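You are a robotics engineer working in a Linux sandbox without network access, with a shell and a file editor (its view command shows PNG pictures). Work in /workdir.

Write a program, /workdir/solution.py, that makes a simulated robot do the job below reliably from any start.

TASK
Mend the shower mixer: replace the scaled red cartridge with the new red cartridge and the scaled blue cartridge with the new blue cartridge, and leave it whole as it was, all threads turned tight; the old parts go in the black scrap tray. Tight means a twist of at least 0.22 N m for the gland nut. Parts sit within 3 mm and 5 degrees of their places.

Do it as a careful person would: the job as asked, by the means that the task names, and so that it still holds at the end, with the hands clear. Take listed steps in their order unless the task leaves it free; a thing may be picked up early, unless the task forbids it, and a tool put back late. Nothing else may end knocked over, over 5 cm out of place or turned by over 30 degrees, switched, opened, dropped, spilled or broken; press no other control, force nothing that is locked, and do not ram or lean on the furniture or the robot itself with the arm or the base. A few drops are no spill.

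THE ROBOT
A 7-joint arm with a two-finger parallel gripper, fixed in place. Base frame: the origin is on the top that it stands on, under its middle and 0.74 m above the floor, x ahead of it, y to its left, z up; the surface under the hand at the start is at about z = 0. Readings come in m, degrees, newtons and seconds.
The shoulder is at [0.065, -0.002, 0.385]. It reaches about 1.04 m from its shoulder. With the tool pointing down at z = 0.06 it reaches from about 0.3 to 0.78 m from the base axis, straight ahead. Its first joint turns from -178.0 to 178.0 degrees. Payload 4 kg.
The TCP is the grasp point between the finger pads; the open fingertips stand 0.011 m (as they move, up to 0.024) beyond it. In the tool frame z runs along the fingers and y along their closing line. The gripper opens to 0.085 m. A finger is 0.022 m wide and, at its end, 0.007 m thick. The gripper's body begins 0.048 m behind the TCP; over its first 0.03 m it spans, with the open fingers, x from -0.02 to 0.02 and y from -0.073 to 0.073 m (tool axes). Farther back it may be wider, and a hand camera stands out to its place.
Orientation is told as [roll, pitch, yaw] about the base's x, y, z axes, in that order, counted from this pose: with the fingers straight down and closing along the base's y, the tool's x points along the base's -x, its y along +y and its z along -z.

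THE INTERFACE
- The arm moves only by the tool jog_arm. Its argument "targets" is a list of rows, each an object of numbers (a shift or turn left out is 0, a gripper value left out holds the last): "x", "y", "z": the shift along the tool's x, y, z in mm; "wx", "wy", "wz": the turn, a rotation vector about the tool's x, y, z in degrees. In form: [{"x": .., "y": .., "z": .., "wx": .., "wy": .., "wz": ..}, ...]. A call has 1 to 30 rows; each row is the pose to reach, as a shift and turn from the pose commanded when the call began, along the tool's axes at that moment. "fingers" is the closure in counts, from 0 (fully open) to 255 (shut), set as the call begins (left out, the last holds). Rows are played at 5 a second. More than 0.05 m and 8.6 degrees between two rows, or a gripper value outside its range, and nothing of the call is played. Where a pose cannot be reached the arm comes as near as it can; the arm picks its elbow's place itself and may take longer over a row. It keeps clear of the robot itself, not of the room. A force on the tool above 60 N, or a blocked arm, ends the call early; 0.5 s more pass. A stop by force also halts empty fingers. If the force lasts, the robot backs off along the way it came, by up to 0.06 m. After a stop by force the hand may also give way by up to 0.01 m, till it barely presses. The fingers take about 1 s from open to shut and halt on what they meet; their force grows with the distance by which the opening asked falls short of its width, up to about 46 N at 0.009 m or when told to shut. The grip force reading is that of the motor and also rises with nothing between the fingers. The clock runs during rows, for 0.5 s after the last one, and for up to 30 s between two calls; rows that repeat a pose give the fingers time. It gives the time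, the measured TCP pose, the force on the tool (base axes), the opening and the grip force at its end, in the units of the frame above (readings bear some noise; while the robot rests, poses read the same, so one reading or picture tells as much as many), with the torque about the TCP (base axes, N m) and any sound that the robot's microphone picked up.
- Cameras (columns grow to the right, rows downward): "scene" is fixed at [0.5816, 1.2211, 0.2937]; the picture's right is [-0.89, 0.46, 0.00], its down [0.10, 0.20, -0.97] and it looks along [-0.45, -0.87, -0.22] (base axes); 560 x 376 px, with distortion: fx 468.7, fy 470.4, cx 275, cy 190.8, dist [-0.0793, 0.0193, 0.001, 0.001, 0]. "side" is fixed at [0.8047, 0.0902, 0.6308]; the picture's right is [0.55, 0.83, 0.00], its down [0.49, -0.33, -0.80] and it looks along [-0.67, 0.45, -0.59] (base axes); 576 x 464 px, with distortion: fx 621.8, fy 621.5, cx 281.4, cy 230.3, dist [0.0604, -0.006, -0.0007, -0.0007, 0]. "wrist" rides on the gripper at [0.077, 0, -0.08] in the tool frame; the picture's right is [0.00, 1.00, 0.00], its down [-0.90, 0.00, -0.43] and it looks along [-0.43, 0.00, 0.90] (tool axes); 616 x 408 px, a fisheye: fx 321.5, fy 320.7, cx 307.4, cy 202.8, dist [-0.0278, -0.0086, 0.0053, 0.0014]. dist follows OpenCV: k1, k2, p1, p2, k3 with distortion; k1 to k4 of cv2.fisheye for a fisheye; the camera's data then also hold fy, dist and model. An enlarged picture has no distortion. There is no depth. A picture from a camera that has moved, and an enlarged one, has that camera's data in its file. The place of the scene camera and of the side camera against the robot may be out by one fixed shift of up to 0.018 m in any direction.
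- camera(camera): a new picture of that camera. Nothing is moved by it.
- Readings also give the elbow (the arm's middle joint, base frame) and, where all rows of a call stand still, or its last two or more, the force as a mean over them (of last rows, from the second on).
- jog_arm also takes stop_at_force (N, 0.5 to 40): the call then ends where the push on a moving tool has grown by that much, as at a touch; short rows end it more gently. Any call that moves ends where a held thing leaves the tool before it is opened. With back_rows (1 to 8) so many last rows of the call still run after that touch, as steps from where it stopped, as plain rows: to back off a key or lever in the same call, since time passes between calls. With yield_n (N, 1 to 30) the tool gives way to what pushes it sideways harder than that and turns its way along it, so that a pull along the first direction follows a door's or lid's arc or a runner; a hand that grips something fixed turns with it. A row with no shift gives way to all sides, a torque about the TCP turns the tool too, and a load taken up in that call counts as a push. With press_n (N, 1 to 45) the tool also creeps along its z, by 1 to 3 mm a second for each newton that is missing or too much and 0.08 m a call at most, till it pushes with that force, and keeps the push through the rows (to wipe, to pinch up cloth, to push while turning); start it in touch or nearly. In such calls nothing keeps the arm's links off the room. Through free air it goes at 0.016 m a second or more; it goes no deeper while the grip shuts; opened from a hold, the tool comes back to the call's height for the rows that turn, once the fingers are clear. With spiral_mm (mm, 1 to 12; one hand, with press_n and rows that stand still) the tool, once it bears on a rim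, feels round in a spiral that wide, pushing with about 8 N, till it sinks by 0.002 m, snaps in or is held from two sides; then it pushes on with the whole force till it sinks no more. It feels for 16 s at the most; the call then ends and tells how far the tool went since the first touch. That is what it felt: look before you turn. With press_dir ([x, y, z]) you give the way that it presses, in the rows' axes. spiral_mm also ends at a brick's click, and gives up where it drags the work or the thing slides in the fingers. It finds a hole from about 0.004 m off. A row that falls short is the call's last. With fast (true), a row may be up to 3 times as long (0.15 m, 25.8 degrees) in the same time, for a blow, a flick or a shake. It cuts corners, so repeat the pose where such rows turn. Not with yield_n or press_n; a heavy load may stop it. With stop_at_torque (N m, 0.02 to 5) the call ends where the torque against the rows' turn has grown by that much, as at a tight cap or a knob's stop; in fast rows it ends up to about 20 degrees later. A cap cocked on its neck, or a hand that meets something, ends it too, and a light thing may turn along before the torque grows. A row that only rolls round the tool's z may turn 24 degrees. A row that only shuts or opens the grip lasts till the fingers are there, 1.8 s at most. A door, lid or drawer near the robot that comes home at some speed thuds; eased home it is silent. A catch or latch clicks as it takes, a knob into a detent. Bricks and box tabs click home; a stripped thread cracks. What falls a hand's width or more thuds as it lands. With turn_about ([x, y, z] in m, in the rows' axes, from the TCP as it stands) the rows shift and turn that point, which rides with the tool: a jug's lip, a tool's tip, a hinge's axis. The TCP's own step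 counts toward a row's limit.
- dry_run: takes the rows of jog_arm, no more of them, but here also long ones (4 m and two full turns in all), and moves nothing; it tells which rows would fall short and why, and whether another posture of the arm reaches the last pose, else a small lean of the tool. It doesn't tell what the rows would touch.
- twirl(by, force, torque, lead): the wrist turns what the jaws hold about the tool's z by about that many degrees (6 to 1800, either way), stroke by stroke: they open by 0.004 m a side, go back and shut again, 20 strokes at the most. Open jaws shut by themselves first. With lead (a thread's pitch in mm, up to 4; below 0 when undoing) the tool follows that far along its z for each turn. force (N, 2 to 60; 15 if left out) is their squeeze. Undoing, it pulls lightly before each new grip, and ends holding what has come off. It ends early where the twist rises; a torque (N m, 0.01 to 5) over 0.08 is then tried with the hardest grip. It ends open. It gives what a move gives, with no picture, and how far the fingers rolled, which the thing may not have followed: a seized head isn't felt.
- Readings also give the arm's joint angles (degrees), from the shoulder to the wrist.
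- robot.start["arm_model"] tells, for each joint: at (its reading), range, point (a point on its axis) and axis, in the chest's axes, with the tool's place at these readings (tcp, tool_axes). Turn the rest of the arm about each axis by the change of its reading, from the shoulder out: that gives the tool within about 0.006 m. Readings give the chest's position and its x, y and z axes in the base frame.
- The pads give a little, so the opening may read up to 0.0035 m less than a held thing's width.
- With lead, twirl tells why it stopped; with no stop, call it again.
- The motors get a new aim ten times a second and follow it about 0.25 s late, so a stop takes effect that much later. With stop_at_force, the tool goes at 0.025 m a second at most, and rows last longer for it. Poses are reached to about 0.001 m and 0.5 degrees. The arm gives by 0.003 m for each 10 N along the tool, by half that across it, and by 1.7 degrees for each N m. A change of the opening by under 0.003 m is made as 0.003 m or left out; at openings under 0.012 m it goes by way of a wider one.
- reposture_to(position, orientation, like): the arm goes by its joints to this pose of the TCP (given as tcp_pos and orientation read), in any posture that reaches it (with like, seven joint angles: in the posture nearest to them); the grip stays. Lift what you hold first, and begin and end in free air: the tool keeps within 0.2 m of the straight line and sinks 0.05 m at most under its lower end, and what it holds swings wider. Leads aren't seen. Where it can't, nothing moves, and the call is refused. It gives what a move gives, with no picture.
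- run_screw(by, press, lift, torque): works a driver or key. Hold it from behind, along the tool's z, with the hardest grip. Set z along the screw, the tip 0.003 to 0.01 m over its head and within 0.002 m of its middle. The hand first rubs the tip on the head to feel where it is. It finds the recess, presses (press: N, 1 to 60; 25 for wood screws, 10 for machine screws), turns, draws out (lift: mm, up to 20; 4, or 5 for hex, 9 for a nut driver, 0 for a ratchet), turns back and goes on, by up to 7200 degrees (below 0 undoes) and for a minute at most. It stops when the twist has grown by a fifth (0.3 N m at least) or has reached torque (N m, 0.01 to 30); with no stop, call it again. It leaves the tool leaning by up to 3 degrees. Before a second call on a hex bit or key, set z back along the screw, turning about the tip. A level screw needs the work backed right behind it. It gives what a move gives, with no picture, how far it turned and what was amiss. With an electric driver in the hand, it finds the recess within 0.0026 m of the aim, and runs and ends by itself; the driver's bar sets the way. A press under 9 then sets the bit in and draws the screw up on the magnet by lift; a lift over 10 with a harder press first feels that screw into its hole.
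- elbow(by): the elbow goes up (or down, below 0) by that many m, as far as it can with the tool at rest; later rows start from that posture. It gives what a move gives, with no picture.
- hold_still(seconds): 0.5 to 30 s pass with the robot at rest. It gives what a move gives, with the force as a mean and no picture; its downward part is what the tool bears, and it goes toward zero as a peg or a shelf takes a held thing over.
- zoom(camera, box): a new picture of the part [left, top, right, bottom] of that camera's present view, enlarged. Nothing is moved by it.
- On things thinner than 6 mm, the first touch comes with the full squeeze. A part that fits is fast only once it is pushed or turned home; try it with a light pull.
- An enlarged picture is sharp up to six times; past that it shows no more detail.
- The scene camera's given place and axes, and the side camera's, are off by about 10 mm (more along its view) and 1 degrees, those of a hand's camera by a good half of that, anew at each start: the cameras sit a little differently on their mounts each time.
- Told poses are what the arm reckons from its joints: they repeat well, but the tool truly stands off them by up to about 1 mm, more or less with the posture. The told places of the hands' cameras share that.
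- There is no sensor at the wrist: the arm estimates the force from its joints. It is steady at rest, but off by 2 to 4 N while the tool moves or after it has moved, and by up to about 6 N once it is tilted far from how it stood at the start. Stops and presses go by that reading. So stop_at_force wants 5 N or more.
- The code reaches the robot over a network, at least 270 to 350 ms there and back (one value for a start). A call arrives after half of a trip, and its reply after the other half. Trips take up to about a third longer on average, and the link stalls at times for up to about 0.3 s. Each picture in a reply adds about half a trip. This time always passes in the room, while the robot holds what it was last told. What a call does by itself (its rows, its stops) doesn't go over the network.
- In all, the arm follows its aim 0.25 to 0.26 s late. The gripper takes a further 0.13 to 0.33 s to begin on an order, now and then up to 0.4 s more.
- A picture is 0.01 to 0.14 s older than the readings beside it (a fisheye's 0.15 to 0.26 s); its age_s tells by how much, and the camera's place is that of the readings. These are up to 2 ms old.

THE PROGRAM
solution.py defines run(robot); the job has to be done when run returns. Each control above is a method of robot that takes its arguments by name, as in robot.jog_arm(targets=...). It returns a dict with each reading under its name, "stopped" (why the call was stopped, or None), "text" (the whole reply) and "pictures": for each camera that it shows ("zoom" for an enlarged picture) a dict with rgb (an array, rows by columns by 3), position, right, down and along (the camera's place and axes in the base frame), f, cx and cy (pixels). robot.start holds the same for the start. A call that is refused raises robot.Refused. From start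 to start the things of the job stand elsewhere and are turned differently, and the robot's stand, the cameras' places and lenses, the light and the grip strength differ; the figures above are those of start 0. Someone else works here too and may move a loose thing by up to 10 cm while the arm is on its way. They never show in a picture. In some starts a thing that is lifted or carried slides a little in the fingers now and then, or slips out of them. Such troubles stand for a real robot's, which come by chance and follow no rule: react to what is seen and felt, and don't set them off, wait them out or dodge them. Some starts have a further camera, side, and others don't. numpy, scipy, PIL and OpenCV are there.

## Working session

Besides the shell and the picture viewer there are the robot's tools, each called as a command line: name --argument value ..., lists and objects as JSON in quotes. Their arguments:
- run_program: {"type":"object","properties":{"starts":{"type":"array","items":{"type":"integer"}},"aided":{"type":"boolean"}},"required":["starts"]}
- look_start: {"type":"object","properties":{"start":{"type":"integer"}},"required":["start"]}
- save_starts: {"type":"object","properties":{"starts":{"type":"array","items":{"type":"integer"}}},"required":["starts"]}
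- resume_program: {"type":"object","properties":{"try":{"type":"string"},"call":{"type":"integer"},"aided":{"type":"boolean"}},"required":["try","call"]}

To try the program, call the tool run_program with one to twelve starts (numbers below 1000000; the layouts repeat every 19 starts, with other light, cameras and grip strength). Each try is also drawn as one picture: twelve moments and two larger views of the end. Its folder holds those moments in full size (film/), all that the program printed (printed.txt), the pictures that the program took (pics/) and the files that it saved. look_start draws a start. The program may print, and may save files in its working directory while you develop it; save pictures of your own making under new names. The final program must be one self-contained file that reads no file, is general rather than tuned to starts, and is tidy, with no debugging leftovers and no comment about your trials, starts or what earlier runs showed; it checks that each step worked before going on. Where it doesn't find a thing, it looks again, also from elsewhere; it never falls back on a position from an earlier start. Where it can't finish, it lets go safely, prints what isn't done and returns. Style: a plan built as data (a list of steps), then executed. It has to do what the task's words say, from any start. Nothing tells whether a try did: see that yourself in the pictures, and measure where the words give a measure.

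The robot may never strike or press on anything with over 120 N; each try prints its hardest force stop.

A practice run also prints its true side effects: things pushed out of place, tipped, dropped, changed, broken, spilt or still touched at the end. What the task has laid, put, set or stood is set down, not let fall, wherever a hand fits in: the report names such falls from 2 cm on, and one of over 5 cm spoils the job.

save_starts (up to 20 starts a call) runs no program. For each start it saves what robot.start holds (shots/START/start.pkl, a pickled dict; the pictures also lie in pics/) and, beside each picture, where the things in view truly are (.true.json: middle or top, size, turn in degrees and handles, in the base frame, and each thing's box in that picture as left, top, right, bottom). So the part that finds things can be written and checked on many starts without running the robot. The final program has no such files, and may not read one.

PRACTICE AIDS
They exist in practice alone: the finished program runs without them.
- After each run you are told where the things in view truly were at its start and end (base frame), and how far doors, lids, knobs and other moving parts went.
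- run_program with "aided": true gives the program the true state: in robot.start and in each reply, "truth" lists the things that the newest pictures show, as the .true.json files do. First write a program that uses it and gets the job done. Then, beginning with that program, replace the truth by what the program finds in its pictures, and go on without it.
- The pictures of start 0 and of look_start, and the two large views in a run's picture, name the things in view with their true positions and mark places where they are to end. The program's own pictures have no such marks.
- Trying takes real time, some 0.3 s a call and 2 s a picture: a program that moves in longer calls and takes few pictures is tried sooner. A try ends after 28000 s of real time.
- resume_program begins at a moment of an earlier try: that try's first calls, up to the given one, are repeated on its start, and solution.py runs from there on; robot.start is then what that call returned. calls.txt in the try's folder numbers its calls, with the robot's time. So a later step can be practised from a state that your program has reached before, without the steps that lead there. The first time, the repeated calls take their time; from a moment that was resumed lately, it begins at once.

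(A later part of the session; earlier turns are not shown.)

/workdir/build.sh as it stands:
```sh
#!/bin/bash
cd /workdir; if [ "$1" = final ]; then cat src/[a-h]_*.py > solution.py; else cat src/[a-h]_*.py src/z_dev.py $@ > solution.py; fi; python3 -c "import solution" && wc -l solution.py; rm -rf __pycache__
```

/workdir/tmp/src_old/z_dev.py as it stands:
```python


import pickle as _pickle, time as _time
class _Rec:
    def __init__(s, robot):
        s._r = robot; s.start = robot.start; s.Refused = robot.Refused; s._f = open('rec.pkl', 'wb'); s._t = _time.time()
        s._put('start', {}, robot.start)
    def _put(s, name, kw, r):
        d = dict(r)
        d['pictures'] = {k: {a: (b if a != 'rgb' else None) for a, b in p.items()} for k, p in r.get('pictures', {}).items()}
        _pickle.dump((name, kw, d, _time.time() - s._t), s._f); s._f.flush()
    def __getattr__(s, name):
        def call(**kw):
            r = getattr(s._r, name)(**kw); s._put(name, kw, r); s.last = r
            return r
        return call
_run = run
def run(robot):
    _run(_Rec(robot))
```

```bash
cd /workdir && cat src/e_scene.py src/z_dev.py src/y_drop.py
```

```text
# ---------------------------------------------------------------- what the camera has seen

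CELL, CORNER, CELLS = 0.005, np.array([-0.35, -0.55]), (300, 340)
ON_A_TOP, ANYHOW = np.array([0.01, 0.01, 0.0007, 0.1, 0.1, 6]), np.array([0.01, 0.01, 0.01, 12, 12, 12])


def cell_of(points):
    index = np.clip(((points[..., :2] - CORNER) / CELL).astype(int), 0, np.array(CELLS) - 1)
    return index[..., 0], index[..., 1]


def chroma(rgb):
    return np.log((rgb[..., [0, 2]] + 4) / (rgb[..., [1]] + 4))


class Scene:
    """Where the things are and where the table is bare, from the wrist camera's pictures."""

    def __init__(self):
        self.mount = Mount()
        self.mixer, self.tray = Body(), Tray()
        self.parts = [Plate()]
        for side in SIDES:
            self.parts += [Handle(side), Nut(side), Cartridge("scaled", side), Cartridge("new", side)]
        for part in self.parts:
            part.fitted = not part.name.startswith("new")
        self.cells = level(CORNER + CELL * (np.indices(CELLS).reshape(2, -1).T + 0.5), 0)
        self.bare, self.wooden, self.paper, self.tall = (np.zeros(CELLS, bool) for _ in range(4))
        self.table_colour = None

    def named(self, name):
        return next(thing for thing in [self.mixer, self.tray] + self.parts if thing.name == name)

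    def known(self, *but):
        return [thing for thing in [self.mixer, self.tray] + self.parts if thing.pose is not None and thing not in but]

    def in_front(self, thing):
        """The things that may hide a thing; those on the mixer count as the mixer's own."""
        return [other for other in self.known(thing, self.tray) if not (thing is self.mixer and other.fitted)]

    def on_mixer(self, part):
        return part.seat if part.pose is None else inverse(self.mixer.pose) @ part.pose

    def shape_of(self, thing):
        if thing is not self.mixer:
            return thing.shape
        return Shape(*thing.shape.pieces, *[piece.moved(self.on_mixer(part))
                                            for part in self.parts if part.fitted for piece in part.shape.pieces])

    def put(self, thing, pose):
        if thing is self.mixer:
            for part in self.parts:
                if part.fitted:
                    part.pose = pose @ self.on_mixer(part)
        elif thing is self.tray:
            for part in self.parts:
                if part.scrapped:
                    part.pose = pose @ inverse(thing.pose) @ part.pose
        thing.pose = pose

    def forget(self, thing):
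        if thing.pose is not None:
            thing.last_seen = thing.place
        if thing is not self.mixer:
            thing.pose, thing.fitted, thing.scrapped = None, False, False

    def refine(self, thing, pose, views, spread=ON_A_TOP, **options):
        spread = spread * [1, 1, 1, 1, 1, bool(thing.symmetry) or pose[2, 2] < 0.9]
        middle = apply(pose, thing.shape.corners.mean(axis=0))
        return Fit(self.shape_of(thing), pose, shift(*middle), spread, views, self.in_front(thing), **options)

    def track(self, thing, view, span=0.012):
        """The best fit of a thing close to where it was."""
        turns = (0, -3, 3) if thing.symmetry or not thing.upright else (0,)
        pose = self.levelled(thing, thing.pose)
        guesses = [shift(*thing.place) @ turn(z=by) @ shift(*-thing.place) @ pose for by in turns]
        poses = search(self.shape_of(thing), guesses, span, view, self.in_front(thing), keep=2)
        return max((self.refine(thing, guess, [view]) for guess in poses + [pose]), key=lambda fit: fit.score)

    def settle(self, part, views):
        """The best fit of a part on its stem or in its bore, at whatever height it has come to rest."""
        seat, others = self.mixer.pose @ part.seat, self.in_front(part)
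        believed = seat if part.pose is None else part.pose
        spread = np.array([0.0007, 0.0007, 0.0004, 0.1, 0.1, 2 * bool(part.symmetry)])

        def best_at(heights):
            spins = range(-30, 30, 4) if part.symmetry == 60 else [0]
            guesses = [at_height(believed, z) @ turn(z=spin) for z in heights for spin in spins]
            poses = search(part.shape, guesses, 0.0005, views[0], others, keep=2) or [believed]
            return max((Fit(part.shape, pose, pose, spread, views, others, (3, 2, 2)) for pose in poses),
                       key=lambda fit: fit.score)

        same, other = best_at([believed[2, 3]]), best_at(seat[2, 3] + np.arange(0, part.entry + 0.001, 0.003))
        return other if other.score > 1.2 * same.score else same

    @staticmethod
    def in_hand(part, views):
        """The best fit of a held part, which may have slid and swung between the fingers."""
        hand, spread = views[0].hand, np.array([0.002, 0.0004, 0.002, 0.2, 1.0, 0.2 * bool(part.symmetry)])
        best = Fit(part.shape, part.pose, hand, spread, views[:1])
        guesses = [hand @ shift(z=z) @ turn(y=swing) @ inverse(hand) @ part.pose
                   for z in (-0.005, 0, 0.005, 0.01, 0.015) for swing in (0, -3, 3, -7, 7, -12, 12, -20, 20)]
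        for pose in search(part.shape, guesses, 0.005, views[0], plane=hand @ turn(x=90), keep=4):
            fit = Fit(part.shape, pose, hand, spread * [1, 1, 1, 1, 2, 1], views[:1])
            if fit.score > 1.15 * best.score:
                best = fit
        if len(views) > 1:
            best.pose = Fit(part.shape, best.pose, hand, spread, views, reaches=(3, 2, 2)).pose
        return best

    @staticmethod
    def levelled(thing, pose, within=2.0):
        """The pose in which the thing rests on a level top, if there is one within so many degrees of this."""
        rest = min(thing.rests, key=lambda rest: abs(rest[2, 2] - pose[2, 2]))
        if abs(angle(pose[:3, 2], UP) - angle(rest[:3, 2], UP)) > within:
            return pose
        yaw = heading(pose[:3, 1]) - 90 if abs(rest[2, 2]) > 0.9 else heading(pose[:3, 2])
        z = pose[2, 3] - rest[2, 3]
        top = min((0, TRAY_FLOOR, BOARD_TOP), key=lambda top: abs(top - z))
        return standing(pose[0, 3], pose[1, 3], top if z < 0.0095 else z, yaw) @ rest

    def patches(self, thing, view, paint):
        """The patches of a paint in a view that no other known thing accounts for."""
        if paint == PLAIN:
            mask = ndimage.binary_fill_holes(~self.table_like(cv2.GaussianBlur(view.rgb, (0, 0), 1)) & view.clear)
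        elif paint == DARK:
            grey, _, light = self.against_table(cv2.GaussianBlur(view.rgb, (0, 0), 1.5))
            mask = (light < 0.25) | ((light < 0.8) & (grey > 0.07))
            return view.blobs(ndimage.binary_opening(ndimage.binary_fill_holes(mask & view.clear), iterations=3))
        else:
            mask = view.tints[..., paint - 1] > {RED: 0.18, BLUE: 0.12, BRASS: 0.5}[paint]
        others = self.in_front(thing) if paint != PLAIN else self.known(thing)
        taken = view.cover(apply(other.pose, piece.corners) for other in others for piece in other.shape.pieces
                           if paint in (PLAIN, piece.paint))
        mask &= ~ndimage.binary_dilation(taken, iterations=2)
        return view.blobs(mask if paint in (RED, BLUE) else ndimage.binary_opening(mask, iterations=2))

    def guesses(self, thing, view, rests):
        """Groups of poses that the coloured patches of a view suggest."""
        groups = MIXER_MARKS if thing is self.mixer else [thing.marks]
        patches = {paint: self.patches(thing, view, paint) for paint, _, _ in groups[0]}

        def sightings(mark, rest):
            paint, point, area = mark
            places = [(view.ground(pixel, apply(rest, point)[2]), size) for pixel, size in patches[paint]]
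            return [place for place, size in places
                    if 0.2 < size * np.sum((place - view.eye) ** 2) / area < 2.5 and 0.2 < radius(place) < 1.0]

        for marks, rest in itertools.product(groups, rests):
            points = apply(rest, [mark[1] for mark in marks])
            if thing.symmetry == 360:
                middle, span = points.mean(axis=0), np.linalg.norm(points[1] - points[0])
                for red, blue in itertools.product(*(sightings(mark, rest) for mark in marks)):
                    if abs(np.linalg.norm(blue - red) / span - 1) < 0.12:
                        yield [standing(*(red + blue)[:2] / 2, 0, heading(blue - red) + by) @ shift(*-middle[:2]) @ rest
                               for by in (0, -2, 2)]
                continue
            yaws = range(0, 360, 10) if abs(rest[2, 2]) < 0.99 else range(0, max(thing.symmetry, 1), 6)
            for mark, point in zip(marks, points):
                for place in sightings(mark, rest):
                    yield [standing(*place[:2], 0, yaw) @ shift(*-point[:2]) @ rest for yaw in yaws]

    def candidates(self, thing, views, rests):
        """Fits in single views from every guess, the likeliest first."""
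        shape, others, span = self.shape_of(thing), self.in_front(thing), 0.015 if thing is self.tray else 0.007
        fits = [self.refine(thing, pose, [view]) for view in views for guesses in self.guesses(thing, view, rests)
                for pose in search(shape, guesses, span, view, others, keep=1)]
        return sorted(fits, key=lambda fit: -fit.weight)

    def discover(self, thing, views, together=True):
        """The best fit of a thing that rests on the table or the board anywhere in the views, or None."""
        tops = (0, BOARD_TOP) if isinstance(thing, Part) else (0,)
        fits = self.candidates(thing, views, [raised(rest, top) for rest in thing.rests for top in tops])
        if together and len(views) > 1:
            fits = [self.refine(thing, fit.pose, views) for fit in fits if fit.score > 0.3]
        return max(fits, key=lambda fit: fit.weight, default=None)

    def pin_down(self, part, views):
        """The best fit in several views of a part that may have fallen and may lean on something."""
        plate = self.named("cover plate")
        tops = [0, BOARD_TOP] + [plate.seat[2, 3] + 0.01] * (plate.fitted and isinstance(part, Handle))
        rests = [raised(rest, top) for rest in part.rests for top in tops]
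        fits = [self.refine(part, fit.pose, views, ANYHOW, reaches=(7, 5, 4, 3, 2, 2))
                for fit in self.candidates(part, views, rests + [part.tipped(*by) for by in part.askew])[:24]]
        if not fits:
            return None
        free = max(fits, key=lambda fit: fit.weight)
        flat = self.refine(part, self.levelled(part, free.pose, 8), views)
        return flat if flat.score > 0.9 * free.score else free

    def calibrate(self, views):
        """Finds the camera's true seat on the hand from views of the mixer; gives the misfit in sigmas."""
        shape, rough, seen = self.shape_of(self.mixer), self.mixer.pose, []
        slack = np.diag(np.array([0.0004] * 3 + [0.1] * 3) ** 2)
        for view in views:
            for pose in search(shape, [rough @ turn(z=by) for by in (0, -2, 2)], 0.02, view, keep=1):
                fit = Fit(shape, pose, pose, np.array([0.01] * 3 + [1, 1, 3]), [view], reaches=(8, 6, 4, 3, 2, 2))
                if fit.score > 0.4 and fit.count > 300:
                    scatter = np.linalg.inv(fit.certainty + 1e-6 * np.eye(6)) * 4 + slack
                    seen.append((view, inverse(view.pose) @ fit.pose, np.linalg.cholesky(np.linalg.inv(scatter)).T))
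        if len(seen) < 3:
            return np.inf

        def mixer(p):
            return standing(rough[0, 3] + p[6], rough[1, 3] + p[7], p[8], heading(rough[:3, 0]) + p[9])

        def misfit(p):
            parts = [weight @ untwist(inverse(mixer(p)) @ view.told @ twist(p[:6]) @ pose) for view, pose, weight in seen]
            return np.r_[np.hstack(parts), p[:3] / 0.01, p[3:6] / 1.0, p[8] / 0.0005]

        best = least_squares(misfit, np.zeros(10), x_scale=[1e-3] * 3 + [0.3] * 3 + [1e-3] * 3 + [0.3], loss="soft_l1")
        self.mount.error = twist(best.x[:6])
        self.put(self.mixer, mixer(best.x))
        for view in views:
            view.mask_hand()
        return float(np.sqrt(np.mean(best.fun ** 2)))

    def open_ground(self, view, cells):
        """The colours of the cells in a view, and which of them it shows."""
        pixels = view.project(cells)
        shown = view.shows(pixels)
        for thing in self.known():
            shown[shown] = ~thing.shape.hides(thing.pose, cells[shown], view.eye)
        pixels = np.clip(pixels.round().astype(int), 0, np.array(view.clear.shape[::-1]) - 1)
        return cv2.GaussianBlur(view.rgb, (0, 0), 1.5)[pixels[:, 1], pixels[:, 0]], shown

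    def learn_table(self, views):
        """Takes the commonest colour round the mixer for the table's."""
        ring = self.cells[np.linalg.norm(self.cells - self.mixer.place, axis=1) < 0.15]
        colours = np.vstack([colours[shown] for colours, shown in (self.open_ground(view, ring) for view in views)])
        tints = chroma(colours)
        alike = np.linalg.norm(tints[::25, None] - tints, axis=2) < 0.03
        self.table_colour = np.median(colours[alike[alike.sum(axis=1).argmax()]], axis=0)

    def against_table(self, rgb):
        """How much less green, how much warmer and how many times brighter than the table a colour is."""
        red, blue = np.moveaxis(chroma(rgb) - chroma(self.table_colour), -1, 0)
        return red + blue, red - blue, rgb[..., 1] / self.table_colour[1]

    def table_like(self, rgb):
        grey, warm, light = self.against_table(rgb)
        return (np.abs(grey) < 0.055) & (np.abs(warm) < 0.18) & (light > 0.3)

    def map_ground(self, view):
        colours, shown = self.open_ground(view, self.cells)
        grey, warm, light = (layer.reshape(CELLS) for layer in self.against_table(colours))
        shown = shown.reshape(CELLS)
        paper = shown & (grey > 0.06) & (grey < 0.25) & (warm > -0.05) & (warm < 0.3) & (light > 0.6)
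        self.bare |= ndimage.binary_opening(shown & self.table_like(colours).reshape(CELLS), iterations=2)
        self.wooden |= ndimage.binary_opening(shown & (warm > 0.35), iterations=7)
        self.paper |= ndimage.binary_closing(ndimage.binary_opening(paper, iterations=2), iterations=8)
        self.tall = ndimage.binary_opening(self.paper & ~self.wooden & ~self.bare, iterations=3)

    def is_bare(self, view, part, pose):
        """Whether the view still shows bare table where a part is to stand; forgets the spot if not."""
        flat = apply(pose, part.shape.corners)[:, :2]
        near = self.cells[np.linalg.norm(self.cells[:, :2] - flat.mean(axis=0), axis=1) < 0.14]
        hull = cv2.convexHull(flat.astype(np.float32))
        cells = near[[cv2.pointPolygonTest(hull, (x, y), True) > -0.015 for x, y, _ in near]]
        colours, shown = self.open_ground(view, cells)
        grey, warm, light = self.against_table(colours)
        taken = shown & ((np.abs(grey) > 0.15) | (np.abs(warm) > 0.35))
        if taken.sum() < 12:
            return True
        self.bare[cell_of(cells[taken])] = False
        return False

    def heights(self, *but):
        """The height of the known things over each cell."""
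        tops = np.zeros(CELLS, np.float32)
        for thing in self.known(*but):
            for solid in thing.shape.solids:
                corners = apply(thing.pose, solid.corners)
                hull = cv2.convexHull(np.column_stack(cell_of(corners)[::-1]).astype(np.int32))
                drawn = cv2.drawContours(np.zeros_like(tops), [hull], 0, float(corners[:, 2].max()),
                                         1 if thing is self.tray else cv2.FILLED)
                tops = np.maximum(tops, drawn)
        return tops

    def spots(self, part, rest=np.eye(4)):
        """Poses for a part on bare table, each with a cost; roomy ones close to the mixer cost least."""
        free = self.bare & ~ndimage.binary_fill_holes(ndimage.grey_dilation(self.heights(part), 3) > 0)
        plate = self.named("cover plate")
        if isinstance(part, Handle) and plate.fitted:
            for _, berth in self.spots(plate)[:1]:
                free[cell_of(apply(berth, between(plate.shape.corners * [1, 1.6, 1])))] = False
        room = ndimage.distance_transform_edt(free) * CELL
        shelter = ndimage.distance_transform_edt(~self.tall) * CELL
        places = self.cells.reshape(*CELLS, 3)[::3, ::3].reshape(-1, 3)
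        reach = np.linalg.norm(places[:, :2] - SHOULDER[:2], axis=1)
        places = places[(reach > 0.35) & (reach < 0.68)]
        middle = apply(rest, (part.shape.corners.min(axis=0) + part.shape.corners.max(axis=0)) / 2)
        beyond = max(np.ptp(apply(rest, part.shape.corners)[:, 0]) / 2 - 0.025, 0)
        found = []
        for yaw in range(0, 360, 15 if beyond or part.symmetry else 30):
            cells = cell_of(places[:, None] + np.linspace(-beyond, beyond, 5)[:, None] * direction(yaw))
            clearance, sheltered = room[cells].min(axis=1), shelter[cells].min(axis=1)
            costs = (4 * np.linalg.norm(places - self.mixer.place, axis=1) + 30 * np.maximum(0.07 - clearance, 0)
                     + 15 * np.maximum(0.14 - sheltered, 0))
            ranked = [k for k in np.argsort(costs) if clearance[k] >= 0.04]
            found += [(costs[k], standing(*places[k], yaw) @ shift(-middle[0], -middle[1]) @ rest)
                      for k in ranked[:100:10] + ranked[100:400:30]]
        return sorted(found, key=lambda pair: pair[0])

    def tray_spots(self, part):
        """Poses for a part in the tray, away from what is in there; upright ones cost least."""
        taken = [other.place for other in self.parts if other.scrapped and other is not part]
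        found = []
        for x, y in ((-0.025, 0), (0.025, 0), (0, -0.02), (0, 0.02)):
            place = apply(self.tray.pose, (x, y, TRAY_FLOOR))
            room = min((np.linalg.norm((place - other)[:2]) for other in taken), default=1)
            cost = 1 + abs(y) * 25 + 100 * max(0.045 - room, 0) - np.linalg.norm(place - SHOULDER)
            found += [(cost, standing(*place, yaw)) for yaw in range(0, 360, 15)]
            for yaw in (heading(self.tray.pose[:3, 0]) + by for by in ((90, 270) if x else (0, 180))):
                found += [(cost + 2, standing(*place, yaw) @ shift(-0.035) @ rest) for rest in part.rests[1:]]
        return sorted(found, key=lambda pair: pair[0])

    def seats(self, part):
        """The poses in which a part may sit on the mixer."""
        yaws = range(0, 360, 15) if isinstance(part, (Nut, Cartridge)) else [0]
        return [(0, self.mixer.pose @ part.seat @ turn(z=yaw)) for yaw in yaws]

    def is_home(self, part, play=0.0):
        """Whether a part sits in its place on the mixer, or that much above it."""
        if not part.fitted:
            return False
        x, y, z = (inverse(part.seat) @ self.on_mixer(part))[:3, 3]
        return bool(np.hypot(x, y) < 0.003 and z < play + 0.0025)

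    def in_tray(self, part):
        if part.pose is None or part.fitted:
            return False
        corners = apply(inverse(self.tray.pose) @ part.pose, part.shape.corners)
        return bool((np.abs(corners.mean(axis=0)[:2]) < [0.055, 0.045]).all() and corners[:, 2].min() < 0.012)




import pickle as _pickle, time as _time, traceback as _tb
_S = {}
def _P(*a):
    with open('log.txt', 'a') as f: print(*a, file=f)
def _mm(v, n=1): return np.round(np.asarray(v) * 1000, n).tolist()
def _fmt(p): return f"{_mm(p[:3,3])} y{heading(p[:3,0] if abs(p[2,2])>.9 else p[:3,2]):.1f} t{angle(p[:3,2],UP):.1f}"
class _Rec:
    def __init__(s, robot):
        s._r = robot; s.start = robot.start; s.Refused = robot.Refused; s._f = open('rec.pkl', 'wb'); s._t = _time.time(); s.n = 0; s.t = 0; s.truth = []
        s._put('start', {}, robot.start)
    def _put(s, name, kw, r):
        d = dict(r); d.pop('arm_model', None)
        d['pictures'] = {k: {a: (b if a != 'rgb' else None) for a, b in p.items()} for k, p in r.get('pictures', {}).items()}
        _pickle.dump((name, kw, d, _time.time() - s._t), s._f); s._f.flush()
        s.t = r.get('t', s.t)
        if name == 'camera': s.truth = r.get('truth', [])
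        if r.get('heard'): _P('    heard', r['heard'])
    def __getattr__(s, name):
        def call(**kw):
            r = getattr(s._r, name)(**kw); s.n += 1; s._put(name, kw, r); s.last = r
            return r
        return call
def _wrap(cls, name, after):
    f = cls.__dict__[name]; static = isinstance(f, staticmethod); f = f.__func__ if static else f
    def g(*a, **k):
        t0 = _time.process_time(); before = None
        for x in a[:2]:
            if isinstance(x, Thing) and x.pose is not None: before = x.pose.copy()
        r = f(*a, **k); after(a, k, r, before, _time.process_time() - t0); return r
    setattr(cls, name, staticmethod(g) if static else g)
def _truth(thing, pose):
    key = {'mixer': 'shower', 'scrap tray': 'tray'}.get(thing.name, thing.name.replace(' handle', ' topped').replace('red gland', 'gland').replace('blue gland', 'gland'))
    mid = apply(pose, (0, 0, .004 if 'tray' in key else thing.shape.corners[:, 2].max() / 2))
    d = [mid - np.array(t.get('centre', t.get('top'))) for t in _S['r'].truth if key in t['name']]
    return 'err ' + str(_mm(min(d, key=np.linalg.norm))) if d else ''
def _fit(tag):
    def after(a, k, r, before, dt):
        thing = [x for x in a[:2] if isinstance(x, Thing)][0]
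        if r is None: return _P(f"    {tag} {thing.name}: none cpu{dt:.0f}")
        d = '' if before is None else f"d{_mm((r.pose - before)[:3, 3])} r{np.round(rotvec(r.pose @ inverse(before)), 1).tolist()}"
        _P(f"    {tag} #{_S['r'].n} {thing.name}: s{r.score:.2f} n{r.count} {_fmt(r.pose)} {d} {_truth(thing, r.pose)} cpu{dt:.0f}")
    return after
for _n in ('track', 'discover', 'settle', 'in_hand', 'pin_down'): _wrap(Scene, _n, _fit(_n))
def _arm(tag):
    def after(a, k, r, before, dt):
        s = a[0]; q = s.reply
        _P(f"  {tag} #{_S['r'].n} {_mm(a[1][:3, 3]) if tag == 'feel' else np.round(a[1], 1)} -> {r} p{_mm(s.pose[:3,3])} roll{polar(s.pose)[3]:.0f} lean{angle(s.pose[:3,2],-UP):.1f} F{q['force']} Tz{s.twist} gap{s.gap}")
    return after
for _n in ('feel', 'roll'): _wrap(Arm, _n, _arm(_n))
_wrap(Arm, 'play', lambda a, k, r, b, dt: _P('  SPIRAL', a[0].reply['text'][:420].replace('\n', ' ')) if 'press_n' in k else _P('  STOP', a[0].reply['stopped']) if r and 'fast' in k else None)
_wrap(Scene, 'calibrate', lambda a, k, r, b, dt: _P('    calibrate', r, np.round(untwist(a[0].mount.error) * [1e3, 1e3, 1e3, 1, 1, 1], 2).tolist(), _fmt(a[0].mixer.pose)))
_wrap(Scene, 'is_bare', lambda a, k, r, b, dt: _P('    bare', r, _fmt(a[3])))
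def _looked(a, k, r, b, dt):
    _P(f"  look #{_S['r'].n} t{_S['r'].t} p{_mm(r.hand[:3,3],0)} roll{polar(r.hand)[3]:.0f} lean{angle(r.hand[:3,2],-UP):.0f}")
    st = _state(a[0]); st['maps'] = dict(table_colour=a[0].scene.table_colour)
    with open('looks.pkl', 'ab') as f: _pickle.dump(st, f)
_wrap(Job, 'look', _looked)
_wrap(Job, 'examine', lambda a, k, r, b, dt: _P('  EXAMINED', a[1].name, r, a[1].fitted, '' if a[1].pose is None else _fmt(a[1].pose), [{k: v for k, v in t.items() if k in ('centre', 'tilt', 'yaw')} for t in _S['r'].truth if a[1].name.split()[-1] in t['name'] and (a[1].name.split()[0] in t['name'] or 'nut' in t['name'])]))
_wrap(Job, 'press_home', lambda a, k, r, b, dt: _P('  pressed', _mm(a[0].arm.pose[2, 3] - a[2][2, 3])))
_attempt, _recover = Job.attempt, Job.recover
def _state(job):
    s = job.scene
    return dict(mount=s.mount.error, maps={k: getattr(s, k) for k in ('bare', 'wooden', 'paper', 'tall', 'table_colour')}, held=job.held and job.held.name, grip=job.grip, aim=job.arm.aim, n=_S['r'].n,
                things={t.name: {k: v for k, v in t.__dict__.items() if k in ('pose', 'fitted', 'scrapped', 'wound', 'last_seen')} for t in [s.mixer, s.tray] + s.parts})
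def _attempt2(job, action, name):
    _P(f"== {action} {name} #{_S['r'].n} t{_S['r'].t} real{_time.time() - _S['r']._t:.0f}")
    _S['job'] = job
    _S.setdefault('states', []).append((action, name, copy.deepcopy(_state(job))))
    import gzip
    with gzip.open('states.pkl.gz', 'wb') as f: _pickle.dump(_S['states'], f)
    return _attempt(job, action, name)
Job.attempt = _attempt2
def print(*a, _p=print, **k):
    if 'file' not in k: _p('!!', *a, file=open('log.txt', 'a'))
    _p(*a, **k)
_run = run
def run(robot):
    _S.clear(); _S['r'] = _Rec(robot)
    try: _run(_S['r'])
    except Exception: _P(_tb.format_exc()); raise
    _P('END', _S['r'].t, round(_time.time() - _S['r']._t))


_play = Arm.play
def _play2(arm, poses, **k):
    job = _S.get('job'); rng = _S.setdefault('rng', np.random.default_rng(int(abs(_S['r'].start['pictures']['wrist']['rgb'].astype(int).sum()))))
    done = _S.setdefault('dropped', {})
    if job and job.held and k.get('fast') and len(poses) > 3 and np.linalg.norm((poses[-1] - arm.aim)[:2, 3]) > 0.05 and done.get(job.held.name, 0) < _MOST and rng.random() < _RATE:
        done[job.held.name] = done.get(job.held.name, 0) + 1
        moving = [i for i, p in enumerate(poses) if np.linalg.norm((p - arm.aim)[:2, 3]) > 0.002]
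        n = int(rng.integers(max(moving[0] - 1, 0), len(poses)))
        if n: _play(arm, poses[:n], **k)
        _P('  DROP', job.held.name, _fmt(arm.aim @ job.grip), 'in mixer frame', _mm(apply(inverse(job.scene.mixer.pose), (arm.aim @ job.grip)[:3, 3]), 0))
        _play(arm, poses[n:n + 3], fast=True, fingers=counts(arm.gap + 0.006))
        arm.grip(0)
        raise Trouble('dropped on purpose')
    return _play(arm, poses, **k)
Arm.play = _play2
_RATE, _MOST = 0.6, 1
```

```bash
cd /workdir && ./build.sh && cp -r src tmp/src_012 && df -h /workdir | tail -1 && du -sh runs && free -m
```

```text
1735 solution.py
/dev/vda        252G  1.7G   80G   3% /
208M	runs
               total        used        free      shared  buff/cache   available
Mem:            3984         366        3566          13         271        3617
Swap:              0           0           0
```

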